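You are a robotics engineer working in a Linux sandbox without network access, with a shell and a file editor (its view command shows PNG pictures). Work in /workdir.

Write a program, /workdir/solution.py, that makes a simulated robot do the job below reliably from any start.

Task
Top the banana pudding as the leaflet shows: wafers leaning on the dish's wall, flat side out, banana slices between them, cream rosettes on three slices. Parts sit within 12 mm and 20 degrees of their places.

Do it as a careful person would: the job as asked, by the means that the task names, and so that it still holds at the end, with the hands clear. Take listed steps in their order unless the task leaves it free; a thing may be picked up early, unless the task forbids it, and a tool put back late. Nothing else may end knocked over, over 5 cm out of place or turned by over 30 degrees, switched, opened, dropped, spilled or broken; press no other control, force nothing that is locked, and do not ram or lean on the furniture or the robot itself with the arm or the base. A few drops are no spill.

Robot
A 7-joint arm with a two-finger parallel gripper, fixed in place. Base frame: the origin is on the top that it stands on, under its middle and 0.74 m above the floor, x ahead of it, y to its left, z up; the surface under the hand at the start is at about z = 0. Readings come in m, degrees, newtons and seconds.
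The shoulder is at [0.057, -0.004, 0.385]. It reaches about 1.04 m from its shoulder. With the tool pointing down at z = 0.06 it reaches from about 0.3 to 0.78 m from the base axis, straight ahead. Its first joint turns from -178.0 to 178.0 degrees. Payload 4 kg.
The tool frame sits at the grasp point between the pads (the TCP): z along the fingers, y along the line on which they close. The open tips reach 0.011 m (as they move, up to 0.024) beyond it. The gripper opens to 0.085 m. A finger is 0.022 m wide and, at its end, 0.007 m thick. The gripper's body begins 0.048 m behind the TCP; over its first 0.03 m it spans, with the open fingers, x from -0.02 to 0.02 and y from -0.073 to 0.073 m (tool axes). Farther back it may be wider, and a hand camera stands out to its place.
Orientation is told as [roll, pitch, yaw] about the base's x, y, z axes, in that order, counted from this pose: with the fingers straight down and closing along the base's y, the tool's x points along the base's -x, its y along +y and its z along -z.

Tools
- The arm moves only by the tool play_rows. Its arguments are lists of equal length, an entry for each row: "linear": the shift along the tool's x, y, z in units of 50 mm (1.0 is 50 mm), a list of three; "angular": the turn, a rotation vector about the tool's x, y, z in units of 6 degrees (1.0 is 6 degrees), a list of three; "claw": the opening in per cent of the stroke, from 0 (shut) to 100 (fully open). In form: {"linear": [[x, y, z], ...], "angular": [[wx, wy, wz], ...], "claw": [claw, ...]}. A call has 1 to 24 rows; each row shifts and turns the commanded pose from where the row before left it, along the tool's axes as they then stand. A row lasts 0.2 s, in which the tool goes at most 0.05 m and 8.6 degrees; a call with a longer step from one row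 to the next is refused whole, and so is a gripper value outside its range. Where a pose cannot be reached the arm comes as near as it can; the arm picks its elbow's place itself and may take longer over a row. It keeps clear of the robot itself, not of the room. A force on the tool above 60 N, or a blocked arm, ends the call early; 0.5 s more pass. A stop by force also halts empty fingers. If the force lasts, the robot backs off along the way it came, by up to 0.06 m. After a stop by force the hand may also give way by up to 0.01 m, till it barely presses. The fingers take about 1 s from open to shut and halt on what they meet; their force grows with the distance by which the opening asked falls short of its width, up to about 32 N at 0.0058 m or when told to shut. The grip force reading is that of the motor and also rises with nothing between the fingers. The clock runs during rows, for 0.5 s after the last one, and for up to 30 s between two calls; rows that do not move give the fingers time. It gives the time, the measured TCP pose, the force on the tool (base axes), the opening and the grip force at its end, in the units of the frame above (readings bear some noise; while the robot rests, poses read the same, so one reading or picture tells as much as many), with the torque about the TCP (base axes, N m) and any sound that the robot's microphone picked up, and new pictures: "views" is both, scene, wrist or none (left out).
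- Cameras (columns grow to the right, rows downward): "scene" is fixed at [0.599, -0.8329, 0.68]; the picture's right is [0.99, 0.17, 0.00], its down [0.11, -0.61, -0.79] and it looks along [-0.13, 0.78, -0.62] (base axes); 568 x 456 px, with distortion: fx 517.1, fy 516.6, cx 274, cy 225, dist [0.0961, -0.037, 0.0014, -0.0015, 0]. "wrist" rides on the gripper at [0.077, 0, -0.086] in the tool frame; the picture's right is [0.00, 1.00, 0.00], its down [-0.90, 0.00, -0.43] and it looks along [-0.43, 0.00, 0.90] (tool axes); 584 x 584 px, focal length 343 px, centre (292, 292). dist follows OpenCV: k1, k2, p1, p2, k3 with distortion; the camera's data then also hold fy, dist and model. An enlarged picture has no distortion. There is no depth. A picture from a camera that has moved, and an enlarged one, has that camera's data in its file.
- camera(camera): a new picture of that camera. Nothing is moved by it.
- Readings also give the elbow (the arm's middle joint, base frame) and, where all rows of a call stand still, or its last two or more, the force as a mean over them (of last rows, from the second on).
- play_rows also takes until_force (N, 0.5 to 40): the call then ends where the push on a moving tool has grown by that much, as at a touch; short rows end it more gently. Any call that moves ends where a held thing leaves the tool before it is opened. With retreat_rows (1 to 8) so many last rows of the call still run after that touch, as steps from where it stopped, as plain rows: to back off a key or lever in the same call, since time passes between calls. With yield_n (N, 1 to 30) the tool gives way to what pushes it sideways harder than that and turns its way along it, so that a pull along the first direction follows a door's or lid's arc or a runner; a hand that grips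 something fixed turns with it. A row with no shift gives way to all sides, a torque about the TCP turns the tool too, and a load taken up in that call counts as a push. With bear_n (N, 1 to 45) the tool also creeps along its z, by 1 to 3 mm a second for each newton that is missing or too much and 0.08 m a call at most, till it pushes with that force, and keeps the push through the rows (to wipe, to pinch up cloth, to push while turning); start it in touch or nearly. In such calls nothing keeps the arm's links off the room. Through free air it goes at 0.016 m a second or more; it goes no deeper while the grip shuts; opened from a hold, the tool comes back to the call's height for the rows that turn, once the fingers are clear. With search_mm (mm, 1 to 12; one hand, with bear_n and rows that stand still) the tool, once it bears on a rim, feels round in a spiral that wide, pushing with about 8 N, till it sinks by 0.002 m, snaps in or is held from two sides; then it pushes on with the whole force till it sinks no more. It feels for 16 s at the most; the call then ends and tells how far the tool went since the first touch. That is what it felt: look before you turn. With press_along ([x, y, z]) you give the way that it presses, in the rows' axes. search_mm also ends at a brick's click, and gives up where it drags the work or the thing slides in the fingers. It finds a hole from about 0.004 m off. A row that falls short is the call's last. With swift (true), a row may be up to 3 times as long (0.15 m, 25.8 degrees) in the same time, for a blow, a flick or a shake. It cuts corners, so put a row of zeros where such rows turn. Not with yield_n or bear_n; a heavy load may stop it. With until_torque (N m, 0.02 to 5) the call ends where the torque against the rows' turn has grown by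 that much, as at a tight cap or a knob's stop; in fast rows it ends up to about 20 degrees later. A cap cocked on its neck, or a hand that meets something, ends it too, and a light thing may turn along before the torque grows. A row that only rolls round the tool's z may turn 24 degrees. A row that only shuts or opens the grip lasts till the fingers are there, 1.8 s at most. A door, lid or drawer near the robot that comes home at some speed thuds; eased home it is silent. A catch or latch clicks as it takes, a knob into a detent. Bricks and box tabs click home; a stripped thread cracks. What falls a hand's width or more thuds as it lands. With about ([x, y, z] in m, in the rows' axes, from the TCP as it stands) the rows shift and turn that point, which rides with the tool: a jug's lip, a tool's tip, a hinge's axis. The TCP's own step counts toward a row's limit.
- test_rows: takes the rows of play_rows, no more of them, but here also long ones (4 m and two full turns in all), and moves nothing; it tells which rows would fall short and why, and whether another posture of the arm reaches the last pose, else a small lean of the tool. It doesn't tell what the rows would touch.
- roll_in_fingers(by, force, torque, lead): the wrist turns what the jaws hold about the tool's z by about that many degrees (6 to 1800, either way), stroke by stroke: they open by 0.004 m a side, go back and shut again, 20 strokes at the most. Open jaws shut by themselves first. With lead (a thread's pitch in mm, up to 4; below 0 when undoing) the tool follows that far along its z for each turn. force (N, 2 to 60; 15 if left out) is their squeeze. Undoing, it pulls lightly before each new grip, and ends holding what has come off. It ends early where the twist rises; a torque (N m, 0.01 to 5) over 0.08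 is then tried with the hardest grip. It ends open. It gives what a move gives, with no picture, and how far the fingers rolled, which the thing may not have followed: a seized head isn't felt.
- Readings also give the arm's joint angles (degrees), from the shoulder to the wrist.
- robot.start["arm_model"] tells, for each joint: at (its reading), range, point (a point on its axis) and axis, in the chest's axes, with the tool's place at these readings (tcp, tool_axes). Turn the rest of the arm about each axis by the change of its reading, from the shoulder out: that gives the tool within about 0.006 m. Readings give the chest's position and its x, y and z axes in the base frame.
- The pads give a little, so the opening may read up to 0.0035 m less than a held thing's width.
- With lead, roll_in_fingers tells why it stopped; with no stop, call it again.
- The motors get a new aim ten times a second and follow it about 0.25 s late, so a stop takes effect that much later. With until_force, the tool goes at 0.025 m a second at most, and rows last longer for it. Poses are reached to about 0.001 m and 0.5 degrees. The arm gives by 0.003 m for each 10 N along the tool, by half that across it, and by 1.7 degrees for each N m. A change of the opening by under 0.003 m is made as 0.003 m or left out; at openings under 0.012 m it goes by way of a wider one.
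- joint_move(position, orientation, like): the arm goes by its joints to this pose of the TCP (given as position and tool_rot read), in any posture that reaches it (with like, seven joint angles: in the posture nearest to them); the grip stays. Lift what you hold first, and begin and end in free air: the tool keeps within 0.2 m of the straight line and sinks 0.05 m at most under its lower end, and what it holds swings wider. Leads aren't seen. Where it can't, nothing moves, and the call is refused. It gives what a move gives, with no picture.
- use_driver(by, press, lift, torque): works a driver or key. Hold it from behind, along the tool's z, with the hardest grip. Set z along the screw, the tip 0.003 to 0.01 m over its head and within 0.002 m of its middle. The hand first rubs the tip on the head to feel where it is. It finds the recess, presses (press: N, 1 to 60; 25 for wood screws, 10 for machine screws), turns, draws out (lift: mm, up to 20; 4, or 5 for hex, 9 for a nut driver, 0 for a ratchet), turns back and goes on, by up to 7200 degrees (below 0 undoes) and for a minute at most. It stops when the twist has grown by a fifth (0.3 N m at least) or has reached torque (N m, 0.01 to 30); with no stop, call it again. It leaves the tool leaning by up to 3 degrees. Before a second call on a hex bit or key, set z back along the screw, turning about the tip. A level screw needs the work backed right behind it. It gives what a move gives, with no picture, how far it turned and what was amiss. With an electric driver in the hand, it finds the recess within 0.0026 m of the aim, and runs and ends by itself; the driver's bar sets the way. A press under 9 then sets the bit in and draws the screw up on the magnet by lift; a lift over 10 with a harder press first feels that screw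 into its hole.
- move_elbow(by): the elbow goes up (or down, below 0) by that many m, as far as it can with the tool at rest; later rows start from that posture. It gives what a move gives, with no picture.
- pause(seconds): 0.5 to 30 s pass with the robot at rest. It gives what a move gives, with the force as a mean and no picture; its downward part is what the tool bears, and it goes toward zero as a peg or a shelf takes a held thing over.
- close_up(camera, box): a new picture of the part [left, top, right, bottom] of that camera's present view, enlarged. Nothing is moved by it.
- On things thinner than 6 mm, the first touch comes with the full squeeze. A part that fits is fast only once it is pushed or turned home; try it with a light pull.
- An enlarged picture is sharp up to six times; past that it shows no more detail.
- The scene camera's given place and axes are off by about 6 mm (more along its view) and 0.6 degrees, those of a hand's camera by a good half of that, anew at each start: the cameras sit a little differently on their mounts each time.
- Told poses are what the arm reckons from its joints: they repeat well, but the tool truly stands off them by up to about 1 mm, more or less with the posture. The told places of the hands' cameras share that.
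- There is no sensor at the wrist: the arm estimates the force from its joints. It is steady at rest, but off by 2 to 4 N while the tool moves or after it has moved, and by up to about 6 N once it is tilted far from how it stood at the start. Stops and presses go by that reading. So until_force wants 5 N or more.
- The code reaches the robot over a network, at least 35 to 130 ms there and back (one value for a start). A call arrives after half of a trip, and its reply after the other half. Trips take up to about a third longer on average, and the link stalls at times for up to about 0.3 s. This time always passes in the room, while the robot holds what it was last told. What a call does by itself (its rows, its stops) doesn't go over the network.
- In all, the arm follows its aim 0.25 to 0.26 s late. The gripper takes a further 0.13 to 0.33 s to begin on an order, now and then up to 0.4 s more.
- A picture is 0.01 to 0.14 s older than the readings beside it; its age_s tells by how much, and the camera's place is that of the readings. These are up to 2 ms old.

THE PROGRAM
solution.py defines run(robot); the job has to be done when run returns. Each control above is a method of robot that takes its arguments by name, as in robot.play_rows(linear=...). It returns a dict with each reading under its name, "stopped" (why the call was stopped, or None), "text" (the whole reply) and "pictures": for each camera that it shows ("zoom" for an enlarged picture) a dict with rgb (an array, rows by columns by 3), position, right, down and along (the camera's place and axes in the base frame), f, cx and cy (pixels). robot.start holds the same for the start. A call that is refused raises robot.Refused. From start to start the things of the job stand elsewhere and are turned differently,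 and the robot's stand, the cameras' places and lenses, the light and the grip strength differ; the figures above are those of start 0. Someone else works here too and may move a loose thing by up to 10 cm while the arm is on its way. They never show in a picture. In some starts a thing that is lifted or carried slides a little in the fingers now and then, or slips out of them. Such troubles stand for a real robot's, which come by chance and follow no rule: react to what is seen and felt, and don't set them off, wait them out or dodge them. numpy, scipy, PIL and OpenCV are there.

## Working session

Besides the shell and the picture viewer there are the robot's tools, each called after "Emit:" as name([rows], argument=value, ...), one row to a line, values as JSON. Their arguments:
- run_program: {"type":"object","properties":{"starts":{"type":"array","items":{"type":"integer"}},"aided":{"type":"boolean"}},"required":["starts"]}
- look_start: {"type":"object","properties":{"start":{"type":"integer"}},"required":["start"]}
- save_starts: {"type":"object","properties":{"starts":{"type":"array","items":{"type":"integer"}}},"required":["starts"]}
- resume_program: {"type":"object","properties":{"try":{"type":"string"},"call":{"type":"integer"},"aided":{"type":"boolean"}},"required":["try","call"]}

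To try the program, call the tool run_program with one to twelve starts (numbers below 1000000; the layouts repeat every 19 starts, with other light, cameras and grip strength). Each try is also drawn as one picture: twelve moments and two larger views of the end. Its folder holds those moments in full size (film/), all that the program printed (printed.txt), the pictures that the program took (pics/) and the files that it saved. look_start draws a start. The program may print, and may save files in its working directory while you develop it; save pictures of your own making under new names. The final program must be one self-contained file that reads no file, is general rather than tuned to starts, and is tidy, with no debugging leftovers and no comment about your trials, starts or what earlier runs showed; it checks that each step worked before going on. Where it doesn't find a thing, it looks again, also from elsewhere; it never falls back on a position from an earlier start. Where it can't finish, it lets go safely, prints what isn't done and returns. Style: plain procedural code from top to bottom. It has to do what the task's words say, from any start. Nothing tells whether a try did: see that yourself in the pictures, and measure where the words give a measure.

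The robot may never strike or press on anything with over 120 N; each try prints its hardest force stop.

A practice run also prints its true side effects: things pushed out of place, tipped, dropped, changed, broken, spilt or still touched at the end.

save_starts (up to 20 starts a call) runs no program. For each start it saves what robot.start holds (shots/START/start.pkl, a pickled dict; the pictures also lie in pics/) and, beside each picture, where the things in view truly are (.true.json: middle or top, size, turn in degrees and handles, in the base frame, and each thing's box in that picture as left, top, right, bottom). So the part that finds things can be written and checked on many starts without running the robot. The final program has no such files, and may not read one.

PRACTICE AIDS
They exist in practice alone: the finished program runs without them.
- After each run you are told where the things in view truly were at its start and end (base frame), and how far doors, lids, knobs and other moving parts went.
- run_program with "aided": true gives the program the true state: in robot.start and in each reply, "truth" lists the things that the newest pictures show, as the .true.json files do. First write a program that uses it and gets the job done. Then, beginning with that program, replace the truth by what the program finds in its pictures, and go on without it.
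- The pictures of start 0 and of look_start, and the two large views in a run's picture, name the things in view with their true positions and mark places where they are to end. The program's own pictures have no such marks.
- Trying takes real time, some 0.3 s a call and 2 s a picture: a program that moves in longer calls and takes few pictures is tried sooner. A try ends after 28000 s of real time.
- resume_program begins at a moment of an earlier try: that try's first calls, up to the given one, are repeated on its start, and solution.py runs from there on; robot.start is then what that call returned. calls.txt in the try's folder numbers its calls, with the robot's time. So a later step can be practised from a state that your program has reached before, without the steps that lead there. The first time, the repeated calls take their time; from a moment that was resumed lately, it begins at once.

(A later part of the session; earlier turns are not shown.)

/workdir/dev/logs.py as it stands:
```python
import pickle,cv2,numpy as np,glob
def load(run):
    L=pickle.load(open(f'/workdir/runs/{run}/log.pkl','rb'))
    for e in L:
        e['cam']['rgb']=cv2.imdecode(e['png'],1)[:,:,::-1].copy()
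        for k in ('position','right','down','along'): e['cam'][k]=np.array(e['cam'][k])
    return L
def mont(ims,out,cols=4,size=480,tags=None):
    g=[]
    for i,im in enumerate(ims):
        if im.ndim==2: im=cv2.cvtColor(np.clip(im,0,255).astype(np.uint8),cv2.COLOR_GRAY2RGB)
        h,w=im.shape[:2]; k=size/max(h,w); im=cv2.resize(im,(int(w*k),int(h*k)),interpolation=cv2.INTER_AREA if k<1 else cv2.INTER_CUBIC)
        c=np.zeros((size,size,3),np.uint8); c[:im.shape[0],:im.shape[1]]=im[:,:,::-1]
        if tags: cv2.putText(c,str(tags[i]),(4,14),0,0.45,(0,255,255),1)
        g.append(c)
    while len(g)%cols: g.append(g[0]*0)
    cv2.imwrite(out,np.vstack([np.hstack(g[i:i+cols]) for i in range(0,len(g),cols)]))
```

Emit:
run_program(starts=[2000,2001,2002,2003,2004,2005,2006,2007,2008,2009,2010,2011])

```text
start 2000: the program ran to its end; ended at 635 s after 514 calls; force stops 0; side effects: none; picture: runs/037_start2000/film.png
truly, at the start (base frame, m): large wafer middle [0.336, 0.194, 0.034], turned -45.0 degrees; thick banana slice middle [0.585, -0.252, 0.022], turned 81.0 degrees; large wafer middle [0.389, 0.141, 0.034], turned -45.0 degrees; thick banana slice middle [0.64, -0.322, 0.022], turned 10.0 degrees; large wafer middle [0.442, 0.088, 0.034], turned -45.0 degrees; thick banana slice middle [0.702, -0.385, 0.022], turned 16.0 degrees; large wafer middle [0.265, 0.124, 0.034], turned -45.0 degrees; thick banana slice middle [0.643, -0.219, 0.022], turned 120.0 degrees; large wafer middle [0.318, 0.071, 0.034], turned -45.0 degrees; thick banana slice middle [0.693, -0.269, 0.022], turned 175.0 degrees; large wafer middle [0.371, 0.018, 0.034], turned -45.0 degrees; thick banana slice middle [0.742, -0.318, 0.022], turned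 -130.0 degrees; frozen cream rosette middle [0.711, -0.152, 0.028], turned -45.0 degrees; frozen cream rosette middle [0.76, -0.202, 0.028], turned -45.0 degrees; frozen cream rosette middle [0.81, -0.251, 0.028], turned -45.0 degrees; pudding dish middle [0.534, -0.074, 0.041], turned -45.0 degrees
truly, at the end (base frame, m): large wafer middle [0.543, 0.008, 0.065], turned -45.0 degrees; thick banana slice middle [0.519, -0.089, 0.052], turned 133.0 degrees; large wafer middle [0.579, -0.028, 0.065], turned -45.0 degrees; thick banana slice middle [0.585, -0.096, 0.052], turned -37.0 degrees; large wafer middle [0.614, -0.063, 0.065], turned -45.0 degrees; thick banana slice middle [0.554, -0.125, 0.052], turned 66.0 degrees; large wafer middle [0.453, -0.085, 0.065], turned -49.0 degrees; thick banana slice middle [0.515, -0.023, 0.052], turned 164.0 degrees; large wafer middle [0.489, -0.121, 0.065], turned -49.0 degrees; thick banana slice middle [0.484, -0.055, 0.052], turned -140.0 degrees; large wafer middle [0.523, -0.155, 0.065], turned -45.0 degrees; thick banana slice middle [0.549, -0.059, 0.052], turned -175.0 degrees; frozen cream rosette middle [0.515, -0.023, 0.069], turned -47.0 degrees; frozen cream rosette middle [0.519, -0.09, 0.069], turned -50.0 degrees; frozen cream rosette middle [0.586, -0.095, 0.069], turned -41.0 degrees; pudding dish middle [0.534, -0.074, 0.041], turned -45.0 degrees
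The pudding is topped.

start 2001: the program ran to its end; ended at 628 s after 533 calls; force stops 0; side effects: none; picture: runs/037_start2001/film.png
truly, at the start (base frame, m): large wafer middle [0.336, 0.194, 0.034], turned -45.0 degrees; thick banana slice middle [0.59, -0.272, 0.022], turned -45.0 degrees; large wafer middle [0.389, 0.141, 0.034], turned -45.0 degrees; thick banana slice middle [0.642, -0.303, 0.022], turned -78.0 degrees; large wafer middle [0.442, 0.088, 0.034], turned -45.0 degrees; thick banana slice middle [0.689, -0.371, 0.022], turned 65.0 degrees; large wafer middle [0.265, 0.124, 0.034], turned -45.0 degrees; thick banana slice middle [0.646, -0.196, 0.022], turned -25.0 degrees; large wafer middle [0.318, 0.071, 0.034], turned -45.0 degrees; thick banana slice middle [0.693, -0.269, 0.022], turned 175.0 degrees; large wafer middle [0.371, 0.018, 0.034], turned -45.0 degrees; thick banana slice middle [0.742, -0.318, 0.022], turned -130.0 degrees; frozen cream rosette middle [0.711, -0.152, 0.028], turned -45.0 degrees; frozen cream rosette middle [0.76, -0.202, 0.028], turned -45.0 degrees; frozen cream rosette middle [0.81, -0.251, 0.028], turned -45.0 degrees; pudding dish middle [0.534, -0.074, 0.041], turned -45.0 degrees
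truly, at the end (base frame, m): large wafer middle [0.544, 0.007, 0.065], turned -45.0 degrees; thick banana slice middle [0.519, -0.09, 0.052], turned 0.0 degrees; large wafer middle [0.578, -0.028, 0.064], turned -45.0 degrees; thick banana slice middle [0.585, -0.095, 0.052], turned -123.0 degrees; large wafer middle [0.615, -0.064, 0.065], turned -45.0 degrees; thick banana slice middle [0.554, -0.126, 0.052], turned 114.0 degrees; large wafer middle [0.453, -0.085, 0.065], turned -49.0 degrees; thick banana slice middle [0.515, -0.024, 0.052], turned -70.0 degrees; large wafer middle [0.488, -0.12, 0.065], turned -49.0 degrees; thick banana slice middle [0.483, -0.054, 0.052], turned -140.0 degrees; large wafer middle [0.524, -0.155, 0.065], turned -45.0 degrees; thick banana slice middle [0.55, -0.059, 0.052], turned -175.0 degrees; frozen cream rosette middle [0.52, -0.09, 0.069], turned -47.0 degrees; frozen cream rosette middle [0.515, -0.025, 0.069], turned -50.0 degrees; frozen cream rosette middle [0.584, -0.094, 0.069], turned -40.0 degrees; pudding dish middle [0.534, -0.074, 0.041], turned -45.0 degrees
Still missing the rosette at -50 mm in the far row: a close look didn't confirm the part.
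The pudding is topped.

start 2002: the program ran to its end; ended at 580 s after 489 calls; force stops 0; side effects: none; picture: runs/037_start2002/film.png
truly, at the start (base frame, m): large wafer middle [0.15, 0.325, 0.034], turned 0.0 degrees; thick banana slice middle [0.66, 0.175, 0.022], turned 0.0 degrees; large wafer middle [0.225, 0.325, 0.034], turned 0.0 degrees; thick banana slice middle [0.73, 0.175, 0.022], turned 55.0 degrees; large wafer middle [0.3, 0.325, 0.034], turned 0.0 degrees; thick banana slice middle [0.8, 0.175, 0.022], turned 110.0 degrees; large wafer middle [0.15, 0.225, 0.034], turned 0.0 degrees; thick banana slice middle [0.66, 0.25, 0.022], turned 165.0 degrees; large wafer middle [0.225, 0.225, 0.034], turned 0.0 degrees; thick banana slice middle [0.73, 0.25, 0.022], turned -140.0 degrees; large wafer middle [0.3, 0.225, 0.034], turned 0.0 degrees; thick banana slice middle [0.8, 0.25, 0.022], turned -85.0 degrees; frozen cream rosette middle [0.66, 0.345, 0.028], turned 0.0 degrees; frozen cream rosette middle [0.717, 0.344, 0.028], turned 63.0 degrees; frozen cream rosette middle [0.814, 0.348, 0.028], turned 101.0 degrees; pudding dish middle [0.48, 0.275, 0.041], turned 0.0 degrees
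truly, at the end (base frame, m): large wafer middle [0.429, 0.339, 0.065], turned 0.0 degrees; thick banana slice middle [0.48, 0.253, 0.052], turned 45.0 degrees; large wafer middle [0.479, 0.339, 0.065], turned 0.0 degrees; thick banana slice middle [0.531, 0.297, 0.052], turned 8.0 degrees; large wafer middle [0.53, 0.339, 0.065], turned 0.0 degrees; thick banana slice middle [0.531, 0.253, 0.052], turned 165.0 degrees; large wafer middle [0.43, 0.21, 0.065], turned -4.0 degrees; thick banana slice middle [0.431, 0.297, 0.052], turned 119.0 degrees; large wafer middle [0.481, 0.21, 0.065], turned -5.0 degrees; thick banana slice middle [0.43, 0.254, 0.052], turned 170.0 degrees; large wafer middle [0.53, 0.21, 0.065], turned 0.0 degrees; thick banana slice middle [0.481, 0.297, 0.052], turned -40.0 degrees; frozen cream rosette middle [0.431, 0.298, 0.069], turned 0.0 degrees; frozen cream rosette middle [0.481, 0.254, 0.069], turned 53.0 degrees; frozen cream rosette middle [0.533, 0.298, 0.069], turned 113.0 degrees; pudding dish middle [0.48, 0.275, 0.041], turned 0.0 degrees
The pudding is topped.

start 2003: the program ran to its end; ended at 666 s after 559 calls; force stops 0; side effects: none; picture: runs/037_start2003/film.png
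truly, at the start (base frame, m): large wafer middle [0.371, 0.159, 0.034], turned -45.0 degrees; thick banana slice middle [0.626, -0.308, 0.022], turned -45.0 degrees; large wafer middle [0.424, 0.106, 0.034], turned -45.0 degrees; thick banana slice middle [0.675, -0.357, 0.022], turned 10.0 degrees; large wafer middle [0.477, 0.053, 0.034], turned -45.0 degrees; thick banana slice middle [0.725, -0.407, 0.022], turned 65.0 degrees; large wafer middle [0.301, 0.088, 0.034], turned -45.0 degrees; thick banana slice middle [0.67, -0.274, 0.022], turned -133.0 degrees; large wafer middle [0.354, 0.035, 0.034], turned -45.0 degrees; thick banana slice middle [0.728, -0.304, 0.022], turned 175.0 degrees; large wafer middle [0.407, -0.018, 0.034], turned -45.0 degrees; thick banana slice middle [0.778, -0.354, 0.022], turned -130.0 degrees; frozen cream rosette middle [0.754, -0.193, 0.028], turned -57.0 degrees; frozen cream rosette middle [0.786, -0.23, 0.028], turned 126.0 degrees; frozen cream rosette middle [0.854, -0.305, 0.028], turned 138.0 degrees; pudding dish middle [0.569, -0.11, 0.041], turned -45.0 degrees
truly, at the end (base frame, m): large wafer middle [0.579, -0.028, 0.065], turned -45.0 degrees; thick banana slice middle [0.554, -0.125, 0.052], turned 0.0 degrees; large wafer middle [0.614, -0.063, 0.065], turned -45.0 degrees; thick banana slice middle [0.621, -0.13, 0.052], turned 54.0 degrees; large wafer middle [0.649, -0.098, 0.065], turned -45.0 degrees; thick banana slice middle [0.588, -0.161, 0.052], turned 119.0 degrees; large wafer middle [0.488, -0.12, 0.065], turned -50.0 degrees; thick banana slice middle [0.519, -0.09, 0.052], turned -88.0 degrees; large wafer middle [0.523, -0.155, 0.065], turned -45.0 degrees; thick banana slice middle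 [0.549, -0.059, 0.052], turned -140.0 degrees; large wafer middle [0.558, -0.189, 0.064], turned -45.0 degrees; thick banana slice middle [0.585, -0.095, 0.052], turned -85.0 degrees; frozen cream rosette middle [0.55, -0.061, 0.069], turned -64.0 degrees; frozen cream rosette middle [0.554, -0.127, 0.069], turned 130.0 degrees; frozen cream rosette middle [0.621, -0.132, 0.069], turned 114.0 degrees; pudding dish middle [0.569, -0.11, 0.041], turned -45.0 degrees
The pudding is topped.

start 2004: the program ran to its end; ended at 595 s after 483 calls; force stops 0; side effects: none; picture: runs/037_start2004/film.png
truly, at the start (base frame, m): large wafer middle [0.05, 0.375, 0.034], turned 0.0 degrees; thick banana slice middle [0.56, 0.225, 0.022], turned 0.0 degrees; large wafer middle [0.125, 0.375, 0.034], turned 0.0 degrees; thick banana slice middle [0.63, 0.225, 0.022], turned 55.0 degrees; large wafer middle [0.2, 0.375, 0.034], turned 0.0 degrees; thick banana slice middle [0.7, 0.225, 0.022], turned 110.0 degrees; large wafer middle [0.05, 0.275, 0.034], turned 0.0 degrees; thick banana slice middle [0.548, 0.302, 0.022], turned 33.0 degrees; large wafer middle [0.125, 0.275, 0.034], turned 0.0 degrees; thick banana slice middle [0.63, 0.3, 0.022], turned -140.0 degrees; large wafer middle [0.2, 0.275, 0.034], turned 0.0 degrees; thick banana slice middle [0.7, 0.3, 0.022], turned -85.0 degrees; frozen cream rosette middle [0.546, 0.396, 0.028], turned -3.0 degrees; frozen cream rosette middle [0.63, 0.395, 0.028], turned 0.0 degrees; frozen cream rosette middle [0.7, 0.395, 0.028], turned 0.0 degrees; pudding leaflet middle [0.38, 0.597, 0.133], turned 0.0 degrees
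truly, at the end (base frame, m): large wafer middle [0.33, 0.389, 0.065], turned 0.0 degrees; thick banana slice middle [0.38, 0.303, 0.052], turned 45.0 degrees; large wafer middle [0.381, 0.389, 0.065], turned 0.0 degrees; thick banana slice middle [0.43, 0.347, 0.052], turned 99.0 degrees; large wafer middle [0.429, 0.389, 0.065], turned 0.0 degrees; thick banana slice middle [0.431, 0.303, 0.052], turned 154.0 degrees; large wafer middle [0.329, 0.26, 0.065], turned 4.0 degrees; thick banana slice middle [0.33, 0.347, 0.052], turned 78.0 degrees; large wafer middle [0.379, 0.26, 0.065], turned 0.0 degrees; thick banana slice middle [0.33, 0.303, 0.052], turned -95.0 degrees; large wafer middle [0.43, 0.261, 0.064], turned 0.0 degrees; thick banana slice middle [0.38, 0.347, 0.052], turned -39.0 degrees; frozen cream rosette middle [0.331, 0.346, 0.069], turned -3.0 degrees; frozen cream rosette middle [0.382, 0.301, 0.069], turned 0.0 degrees; frozen cream rosette middle [0.43, 0.346, 0.069], turned -13.0 degrees; pudding dish middle [0.38, 0.325, 0.041], turned 0.0 degrees
Still missing the rosette at +50 mm in the far row: a close look didn't confirm the part.
The pudding is topped.

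start 2005: the program ran to its end; ended at 706 s after 596 calls; force stops 0; side effects: none; picture: runs/037_start2005/film.png
truly, at the start (base frame, m): large wafer middle [0.15, 0.325, 0.034], turned 0.0 degrees; thick banana slice middle [0.66, 0.175, 0.022], turned 0.0 degrees; large wafer middle [0.225, 0.325, 0.034], turned 0.0 degrees; thick banana slice middle [0.73, 0.175, 0.022], turned 55.0 degrees; large wafer middle [0.3, 0.325, 0.034], turned 0.0 degrees; thick banana slice middle [0.814, 0.172, 0.022], turned -33.0 degrees; large wafer middle [0.15, 0.225, 0.034], turned 0.0 degrees; thick banana slice middle [0.66, 0.25, 0.022], turned 165.0 degrees; large wafer middle [0.225, 0.225, 0.034], turned 0.0 degrees; thick banana slice middle [0.73, 0.25, 0.022], turned -140.0 degrees; large wafer middle [0.3, 0.225, 0.034], turned 0.0 degrees; thick banana slice middle [0.82, 0.26, 0.022], turned 126.0 degrees; frozen cream rosette middle [0.66, 0.345, 0.028], turned 0.0 degrees; frozen cream rosette middle [0.73, 0.345, 0.028], turned 0.0 degrees; frozen cream rosette middle [0.8, 0.345, 0.028], turned 0.0 degrees; pudding leaflet middle [0.48, 0.547, 0.133], turned 0.0 degrees
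truly, at the end (base frame, m): large wafer middle [0.429, 0.339, 0.065], turned 0.0 degrees; thick banana slice middle [0.48, 0.252, 0.052], turned 45.0 degrees; large wafer middle [0.48, 0.339, 0.065], turned 0.0 degrees; thick banana slice middle [0.53, 0.296, 0.052], turned 9.0 degrees; large wafer middle [0.529, 0.339, 0.065], turned 0.0 degrees; thick banana slice middle [0.531, 0.253, 0.052], turned -87.0 degrees; large wafer middle [0.43, 0.21, 0.065], turned -4.0 degrees; thick banana slice middle [0.43, 0.297, 0.052], turned 120.0 degrees; large wafer middle [0.479, 0.21, 0.065], turned -4.0 degrees; thick banana slice middle [0.43, 0.252, 0.052], turned -95.0 degrees; large wafer middle [0.53, 0.21, 0.065], turned 0.0 degrees; thick banana slice middle [0.481, 0.297, 0.052], turned 156.0 degrees; frozen cream rosette middle [0.433, 0.297, 0.069], turned 0.0 degrees; frozen cream rosette middle [0.482, 0.251, 0.069], turned -25.0 degrees; frozen cream rosette middle [0.53, 0.297, 0.069], turned 10.0 degrees; pudding dish middle [0.48, 0.275, 0.041], turned 0.0 degrees
Still missing the wafer at +0 mm in the near row: the part slipped out.
The pudding is topped.

start 2006: the program ran to its end; ended at 652 s after 533 calls; force stops 0; side effects: none; picture: runs/037_start2006/film.png
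truly, at the start (base frame, m): large wafer middle [0.336, 0.194, 0.034], turned -45.0 degrees; thick banana slice middle [0.59, -0.272, 0.022], turned -45.0 degrees; large wafer middle [0.389, 0.141, 0.034], turned -45.0 degrees; thick banana slice middle [0.64, -0.322, 0.022], turned 10.0 degrees; large wafer middle [0.442, 0.088, 0.034], turned -45.0 degrees; thick banana slice middle [0.689, -0.371, 0.022], turned 65.0 degrees; large wafer middle [0.265, 0.124, 0.034], turned -45.0 degrees; thick banana slice middle [0.643, -0.219, 0.022], turned 120.0 degrees; large wafer middle [0.318, 0.071, 0.034], turned -45.0 degrees; thick banana slice middle [0.693, -0.269, 0.022], turned 175.0 degrees; large wafer middle [0.371, 0.018, 0.034], turned -45.0 degrees; thick banana slice middle [0.733, -0.32, 0.022], turned 60.0 degrees; frozen cream rosette middle [0.711, -0.152, 0.028], turned -45.0 degrees; frozen cream rosette middle [0.76, -0.202, 0.028], turned -45.0 degrees; frozen cream rosette middle [0.81, -0.251, 0.028], turned -45.0 degrees
truly, at the end (base frame, m): large wafer middle [0.544, 0.007, 0.065], turned -45.0 degrees; thick banana slice middle [0.52, -0.089, 0.052], turned 0.0 degrees; large wafer middle [0.579, -0.028, 0.065], turned -45.0 degrees; thick banana slice middle [0.586, -0.094, 0.052], turned -36.0 degrees; large wafer middle [0.614, -0.064, 0.064], turned -45.0 degrees; thick banana slice middle [0.554, -0.125, 0.052], turned 15.0 degrees; large wafer middle [0.453, -0.085, 0.065], turned -49.0 degrees; thick banana slice middle [0.515, -0.024, 0.052], turned 76.0 degrees; large wafer middle [0.489, -0.12, 0.065], turned -48.0 degrees; thick banana slice middle [0.483, -0.054, 0.052], turned -140.0 degrees; large wafer middle [0.524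, -0.156, 0.065], turned -45.0 degrees; thick banana slice middle [0.55, -0.059, 0.052], turned 104.0 degrees; frozen cream rosette middle [0.515, -0.026, 0.069], turned -40.0 degrees; frozen cream rosette middle [0.521, -0.089, 0.069], turned -57.0 degrees; frozen cream rosette middle [0.588, -0.094, 0.069], turned -40.0 degrees; pudding dish middle [0.534, -0.074, 0.041], turned -45.0 degrees
The pudding is topped.

start 2007: the program ran to its end; ended at 612 s after 470 calls; force stops 0; side effects: none; picture: runs/037_start2007/film.png
truly, at the start (base frame, m): large wafer middle [0.336, 0.194, 0.034], turned -45.0 degrees; thick banana slice middle [0.59, -0.272, 0.022], turned -45.0 degrees; large wafer middle [0.389, 0.141, 0.034], turned -45.0 degrees; thick banana slice middle [0.64, -0.322, 0.022], turned 10.0 degrees; large wafer middle [0.442, 0.088, 0.034], turned -45.0 degrees; thick banana slice middle [0.672, -0.369, 0.022], turned -24.0 degrees; large wafer middle [0.265, 0.124, 0.034], turned -45.0 degrees; thick banana slice middle [0.643, -0.219, 0.022], turned 120.0 degrees; large wafer middle [0.318, 0.071, 0.034], turned -45.0 degrees; thick banana slice middle [0.706, -0.273, 0.022], turned 138.0 degrees; large wafer middle [0.371, 0.018, 0.034], turned -45.0 degrees; thick banana slice middle [0.728, -0.314, 0.022], turned -41.0 degrees; frozen cream rosette middle [0.711, -0.152, 0.028], turned -45.0 degrees; frozen cream rosette middle [0.786, -0.199, 0.028], turned -57.0 degrees; frozen cream rosette middle [0.81, -0.251, 0.028], turned -45.0 degrees; pudding dish middle [0.534, -0.074, 0.041], turned -45.0 degrees
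truly, at the end (base frame, m): large wafer middle [0.544, 0.007, 0.065], turned -45.0 degrees; thick banana slice middle [0.519, -0.09, 0.052], turned 0.0 degrees; large wafer middle [0.578, -0.027, 0.065], turned -45.0 degrees; thick banana slice middle [0.586, -0.093, 0.052], turned -36.0 degrees; large wafer middle [0.614, -0.063, 0.065], turned -45.0 degrees; thick banana slice middle [0.554, -0.126, 0.052], turned 23.0 degrees; large wafer middle [0.452, -0.085, 0.065], turned -50.0 degrees; thick banana slice middle [0.516, -0.024, 0.052], turned 74.0 degrees; large wafer middle [0.488, -0.12, 0.065], turned -49.0 degrees; thick banana slice middle [0.484, -0.055, 0.052], turned -172.0 degrees; large wafer middle [0.523, -0.154, 0.065], turned -45.0 degrees; thick banana slice middle [0.55, -0.059, 0.052], turned 3.0 degrees; frozen cream rosette middle [0.516, -0.025, 0.069], turned -45.0 degrees; frozen cream rosette middle [0.587, -0.094, 0.069], turned -76.0 degrees; frozen cream rosette middle [0.519, -0.091, 0.069], turned -47.0 degrees; pudding dish middle [0.534, -0.074, 0.041], turned -45.0 degrees
The pudding is topped.

start 2008: the program ran to its end; ended at 646 s after 564 calls; force stops 0; side effects: none; picture: runs/037_start2008/film.png
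truly, at the start (base frame, m): large wafer middle [0.336, 0.194, 0.034], turned -45.0 degrees; thick banana slice middle [0.59, -0.272, 0.022], turned -45.0 degrees; large wafer middle [0.389, 0.141, 0.034], turned -45.0 degrees; thick banana slice middle [0.64, -0.322, 0.022], turned 10.0 degrees; large wafer middle [0.442, 0.088, 0.034], turned -45.0 degrees; thick banana slice middle [0.683, -0.355, 0.022], turned -27.0 degrees; large wafer middle [0.265, 0.124, 0.034], turned -45.0 degrees; thick banana slice middle [0.643, -0.219, 0.022], turned 120.0 degrees; large wafer middle [0.318, 0.071, 0.034], turned -45.0 degrees; thick banana slice middle [0.693, -0.269, 0.022], turned 175.0 degrees; large wafer middle [0.371, 0.018, 0.034], turned -45.0 degrees; thick banana slice middle [0.742, -0.318, 0.022], turned -130.0 degrees; frozen cream rosette middle [0.689, -0.156, 0.028], turned -160.0 degrees; frozen cream rosette middle [0.76, -0.202, 0.028], turned -45.0 degrees; frozen cream rosette middle [0.81, -0.251, 0.028], turned -45.0 degrees; pudding leaflet middle [0.726, 0.118, 0.133], turned -45.0 degrees
truly, at the end (base frame, m): large wafer middle [0.545, 0.006, 0.065], turned -45.0 degrees; thick banana slice middle [0.52, -0.09, 0.052], turned 0.0 degrees; large wafer middle [0.579, -0.028, 0.065], turned -45.0 degrees; thick banana slice middle [0.586, -0.094, 0.052], turned -37.0 degrees; large wafer middle [0.615, -0.064, 0.064], turned -45.0 degrees; thick banana slice middle [0.555, -0.125, 0.052], turned 19.0 degrees; large wafer middle [0.454, -0.086, 0.065], turned -48.0 degrees; thick banana slice middle [0.514, -0.024, 0.052], turned 75.0 degrees; large wafer middle [0.488, -0.12, 0.065], turned -49.0 degrees; thick banana slice middle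 [0.484, -0.054, 0.052], turned -140.0 degrees; large wafer middle [0.522, -0.154, 0.065], turned -45.0 degrees; thick banana slice middle [0.55, -0.058, 0.052], turned -85.0 degrees; frozen cream rosette middle [0.515, -0.025, 0.069], turned -158.0 degrees; frozen cream rosette middle [0.521, -0.09, 0.069], turned -50.0 degrees; frozen cream rosette middle [0.586, -0.094, 0.069], turned -40.0 degrees; pudding dish middle [0.534, -0.074, 0.041], turned -45.0 degrees
The pudding is topped.

start 2009: the program ran to its end; ended at 611 s after 534 calls; force stops 0; side effects: none; picture: runs/037_start2009/film.png
truly, at the start (base frame, m): large wafer middle [0.336, 0.194, 0.034], turned -45.0 degrees; thick banana slice middle [0.59, -0.272, 0.022], turned -45.0 degrees; large wafer middle [0.389, 0.141, 0.034], turned -45.0 degrees; thick banana slice middle [0.64, -0.322, 0.022], turned 10.0 degrees; large wafer middle [0.442, 0.088, 0.034], turned -45.0 degrees; thick banana slice middle [0.689, -0.371, 0.022], turned 65.0 degrees; large wafer middle [0.265, 0.124, 0.034], turned -45.0 degrees; thick banana slice middle [0.643, -0.219, 0.022], turned 120.0 degrees; large wafer middle [0.318, 0.071, 0.034], turned -45.0 degrees; thick banana slice middle [0.693, -0.269, 0.022], turned 175.0 degrees; large wafer middle [0.371, 0.018, 0.034], turned -45.0 degrees; thick banana slice middle [0.742, -0.318, 0.022], turned -130.0 degrees; frozen cream rosette middle [0.712, -0.125, 0.028], turned -127.0 degrees; frozen cream rosette middle [0.76, -0.202, 0.028], turned -45.0 degrees; frozen cream rosette middle [0.83, -0.257, 0.028], turned -19.0 degrees; pudding dish middle [0.534, -0.074, 0.041], turned -45.0 degrees
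truly, at the end (base frame, m): large wafer middle [0.544, 0.007, 0.065], turned -45.0 degrees; thick banana slice middle [0.519, -0.091, 0.052], turned 0.0 degrees; large wafer middle [0.58, -0.029, 0.065], turned -45.0 degrees; thick banana slice middle [0.585, -0.095, 0.052], turned -37.0 degrees; large wafer middle [0.615, -0.064, 0.065], turned -45.0 degrees; thick banana slice middle [0.554, -0.126, 0.052], turned 114.0 degrees; large wafer middle [0.453, -0.085, 0.065], turned -49.0 degrees; thick banana slice middle [0.514, -0.024, 0.052], turned 165.0 degrees; large wafer middle [0.488, -0.12, 0.065], turned -50.0 degrees; thick banana slice middle [0.483, -0.055, 0.052], turned 125.0 degrees; large wafer middle [0.523, -0.155, 0.065], turned -45.0 degrees; thick banana slice middle [0.551, -0.059, 0.052], turned -84.0 degrees; frozen cream rosette middle [0.513, -0.024, 0.069], turned -125.0 degrees; frozen cream rosette middle [0.52, -0.091, 0.069], turned -50.0 degrees; frozen cream rosette middle [0.584, -0.094, 0.069], turned -25.0 degrees; pudding dish middle [0.534, -0.074, 0.041], turned -45.0 degrees
The pudding is topped.

start 2010: the program ran to its end; ended at 601 s after 521 calls; force stops 0; side effects: none; picture: runs/037_start2010/film.png
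truly, at the start (base frame, m): large wafer middle [0.336, 0.194, 0.034], turned -45.0 degrees; thick banana slice middle [0.609, -0.272, 0.022], turned 50.0 degrees; large wafer middle [0.389, 0.141, 0.034], turned -45.0 degrees; thick banana slice middle [0.64, -0.322, 0.022], turned 10.0 degrees; large wafer middle [0.442, 0.088, 0.034], turned -45.0 degrees; thick banana slice middle [0.689, -0.371, 0.022], turned 65.0 degrees; large wafer middle [0.265, 0.124, 0.034], turned -45.0 degrees; thick banana slice middle [0.643, -0.219, 0.022], turned 120.0 degrees; large wafer middle [0.318, 0.071, 0.034], turned -45.0 degrees; thick banana slice middle [0.698, -0.257, 0.022], turned 147.0 degrees; large wafer middle [0.371, 0.018, 0.034], turned -45.0 degrees; thick banana slice middle [0.742, -0.318, 0.022], turned -130.0 degrees; frozen cream rosette middle [0.734, -0.148, 0.028], turned -168.0 degrees; frozen cream rosette middle [0.76, -0.202, 0.028], turned -45.0 degrees; frozen cream rosette middle [0.824, -0.24, 0.028], turned -103.0 degrees; pudding dish middle [0.534, -0.074, 0.041], turned -45.0 degrees
truly, at the end (base frame, m): large wafer middle [0.544, 0.007, 0.065], turned -45.0 degrees; thick banana slice middle [0.519, -0.09, 0.052], turned 96.0 degrees; large wafer middle [0.58, -0.029, 0.065], turned -45.0 degrees; thick banana slice middle [0.584, -0.096, 0.052], turned 54.0 degrees; large wafer middle [0.616, -0.065, 0.065], turned -45.0 degrees; thick banana slice middle [0.554, -0.125, 0.052], turned 114.0 degrees; large wafer middle [0.453, -0.085, 0.065], turned -50.0 degrees; thick banana slice middle [0.515, -0.023, 0.052], turned 164.0 degrees; large wafer middle [0.488, -0.119, 0.065], turned -49.0 degrees; thick banana slice middle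 [0.483, -0.055, 0.052], turned -168.0 degrees; large wafer middle [0.525, -0.157, 0.065], turned -45.0 degrees; thick banana slice middle [0.55, -0.06, 0.052], turned -85.0 degrees; frozen cream rosette middle [0.52, -0.09, 0.069], turned -170.0 degrees; frozen cream rosette middle [0.515, -0.024, 0.069], turned -50.0 degrees; frozen cream rosette middle [0.582, -0.097, 0.069], turned -115.0 degrees; pudding dish middle [0.534, -0.074, 0.041], turned -45.0 degrees
The pudding is topped.

start 2011: the program ran to its end; ended at 587 s after 502 calls; force stops 0; side effects: none; picture: runs/037_start2011/film.png
truly, at the start (base frame, m): large wafer middle [0.336, 0.194, 0.034], turned -45.0 degrees; thick banana slice middle [0.605, -0.272, 0.022], turned -27.0 degrees; large wafer middle [0.389, 0.141, 0.034], turned -45.0 degrees; thick banana slice middle [0.64, -0.322, 0.022], turned 10.0 degrees; large wafer middle [0.442, 0.088, 0.034], turned -45.0 degrees; thick banana slice middle [0.711, -0.365, 0.022], turned -154.0 degrees; large wafer middle [0.265, 0.124, 0.034], turned -45.0 degrees; thick banana slice middle [0.643, -0.219, 0.022], turned 120.0 degrees; large wafer middle [0.318, 0.071, 0.034], turned -45.0 degrees; thick banana slice middle [0.693, -0.269, 0.022], turned 175.0 degrees; large wafer middle [0.371, 0.018, 0.034], turned -45.0 degrees; thick banana slice middle [0.742, -0.318, 0.022], turned -130.0 degrees; frozen cream rosette middle [0.711, -0.152, 0.028], turned -45.0 degrees; frozen cream rosette middle [0.76, -0.202, 0.028], turned -45.0 degrees; frozen cream rosette middle [0.81, -0.251, 0.028], turned -45.0 degrees; pudding dish middle [0.534, -0.074, 0.041], turned -45.0 degrees
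truly, at the end (base frame, m): large wafer middle [0.544, 0.007, 0.065], turned -45.0 degrees; thick banana slice middle [0.518, -0.091, 0.052], turned -77.0 degrees; large wafer middle [0.58, -0.029, 0.065], turned -45.0 degrees; thick banana slice middle [0.585, -0.095, 0.052], turned -36.0 degrees; large wafer middle [0.614, -0.063, 0.065], turned -45.0 degrees; thick banana slice middle [0.555, -0.125, 0.052], turned -104.0 degrees; large wafer middle [0.453, -0.085, 0.065], turned -49.0 degrees; thick banana slice middle [0.513, -0.024, 0.052], turned 74.0 degrees; large wafer middle [0.489, -0.121, 0.065], turned -50.0 degrees; thick banana slice middle [0.484, -0.055, 0.052], turned -135.0 degrees; large wafer middle [0.524, -0.155, 0.065], turned -45.0 degrees; thick banana slice middle [0.549, -0.058, 0.052], turned -101.0 degrees; frozen cream rosette middle [0.513, -0.024, 0.069], turned -45.0 degrees; frozen cream rosette middle [0.519, -0.091, 0.069], turned -50.0 degrees; frozen cream rosette middle [0.585, -0.096, 0.069], turned -40.0 degrees; pudding dish middle [0.534, -0.074, 0.041], turned -45.0 degrees
The pudding is topped.
```

```bash
cd /workdir && md5sum solution.py && for r in 037_start2001 037_start2004 037_start2005; do timeout 200 python3 tmp/replay2.py $r /workdir/tmp/final_b.py > /tmp/rp_$r.txt 2>&1 & done; wait; for r in 037_start2001 037_start2004 037_start2005; do echo "$r div=$(grep -c diverged /tmp/rp_$r.txt) $(head -1 /tmp/rp_$r.txt | cut -c1-60)"; grep -E -B2 -A4 "> None|squeeze: FAILED|between_fingers: False" /tmp/rp_$r/out.txt | grep -E "FAILED|False|see_again" | cut -c1-150 | head -5; done; python3 - <<'E'
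import sys; sys.path.insert(0,'/workdir/dev')
from logs import *
P=sorted(glob.glob('/workdir/runs/037_start2005/pics/*wrist.png'))
Q=P[24:36]+[P[-1]]+[sorted(glob.glob('/workdir/runs/037_start%d/pics/*wrist.png'%s))[-1] for s in (2001,2004)]
mont([cv2.imread(p)[:,:,::-1] for p in Q],'/workdir/tmp/m2.png',5,250,[p.split('/')[-3][-4:]+' '+p.split('/')[-1][:3] for p in Q])
E
```

```text
9772668f5b5e75bf70db73b80f2709f5  solution.py
037_start2001 div=0 Still missing the rosette at -50 mm in the far row: a close 
 483.0 see_again: rosette[180.2  69.8  28. ] ax[  0.   0. 100.] m0.49 -> None 
 500.0 see_again: rosette[250.3  69.8  28. ] ax[  0.   0. 100.] m0.49 -> rosette[250.5  69.8  28. ] ax[  0.   0. 100.] m0.48 
037_start2004 div=9 diverged at 095_wrist.png 0.0368
037_start2005 div=3 Still missing the wafer at +0 mm in the near row: it was set
```

View /workdir/tmp/m2.png

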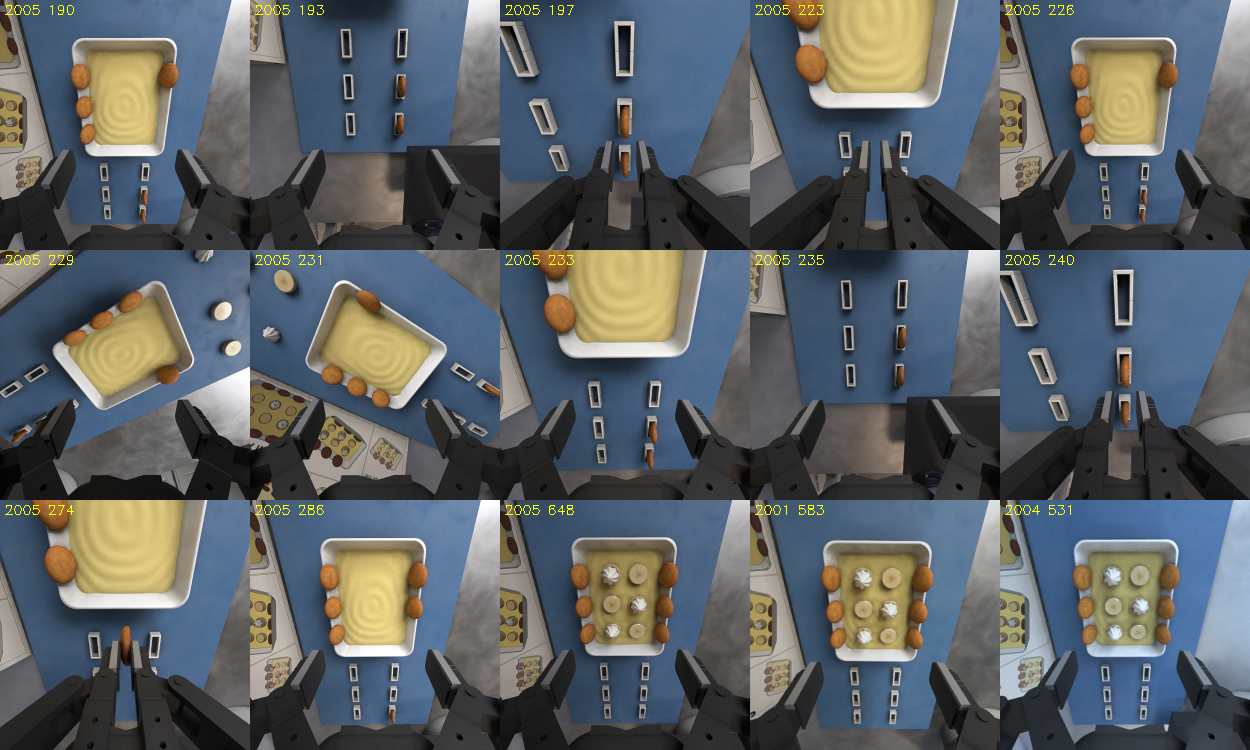

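```bash
cd /workdir && md5sum solution.py && wc -l solution.py && python3 -m py_compile solution.py && echo compiles && grep -nE "open\(|pickle|truth|imwrite|\.save\(" solution.py | head
```

```text
9772668f5b5e75bf70db73b80f2709f5  solution.py
1007 solution.py
compiles
```

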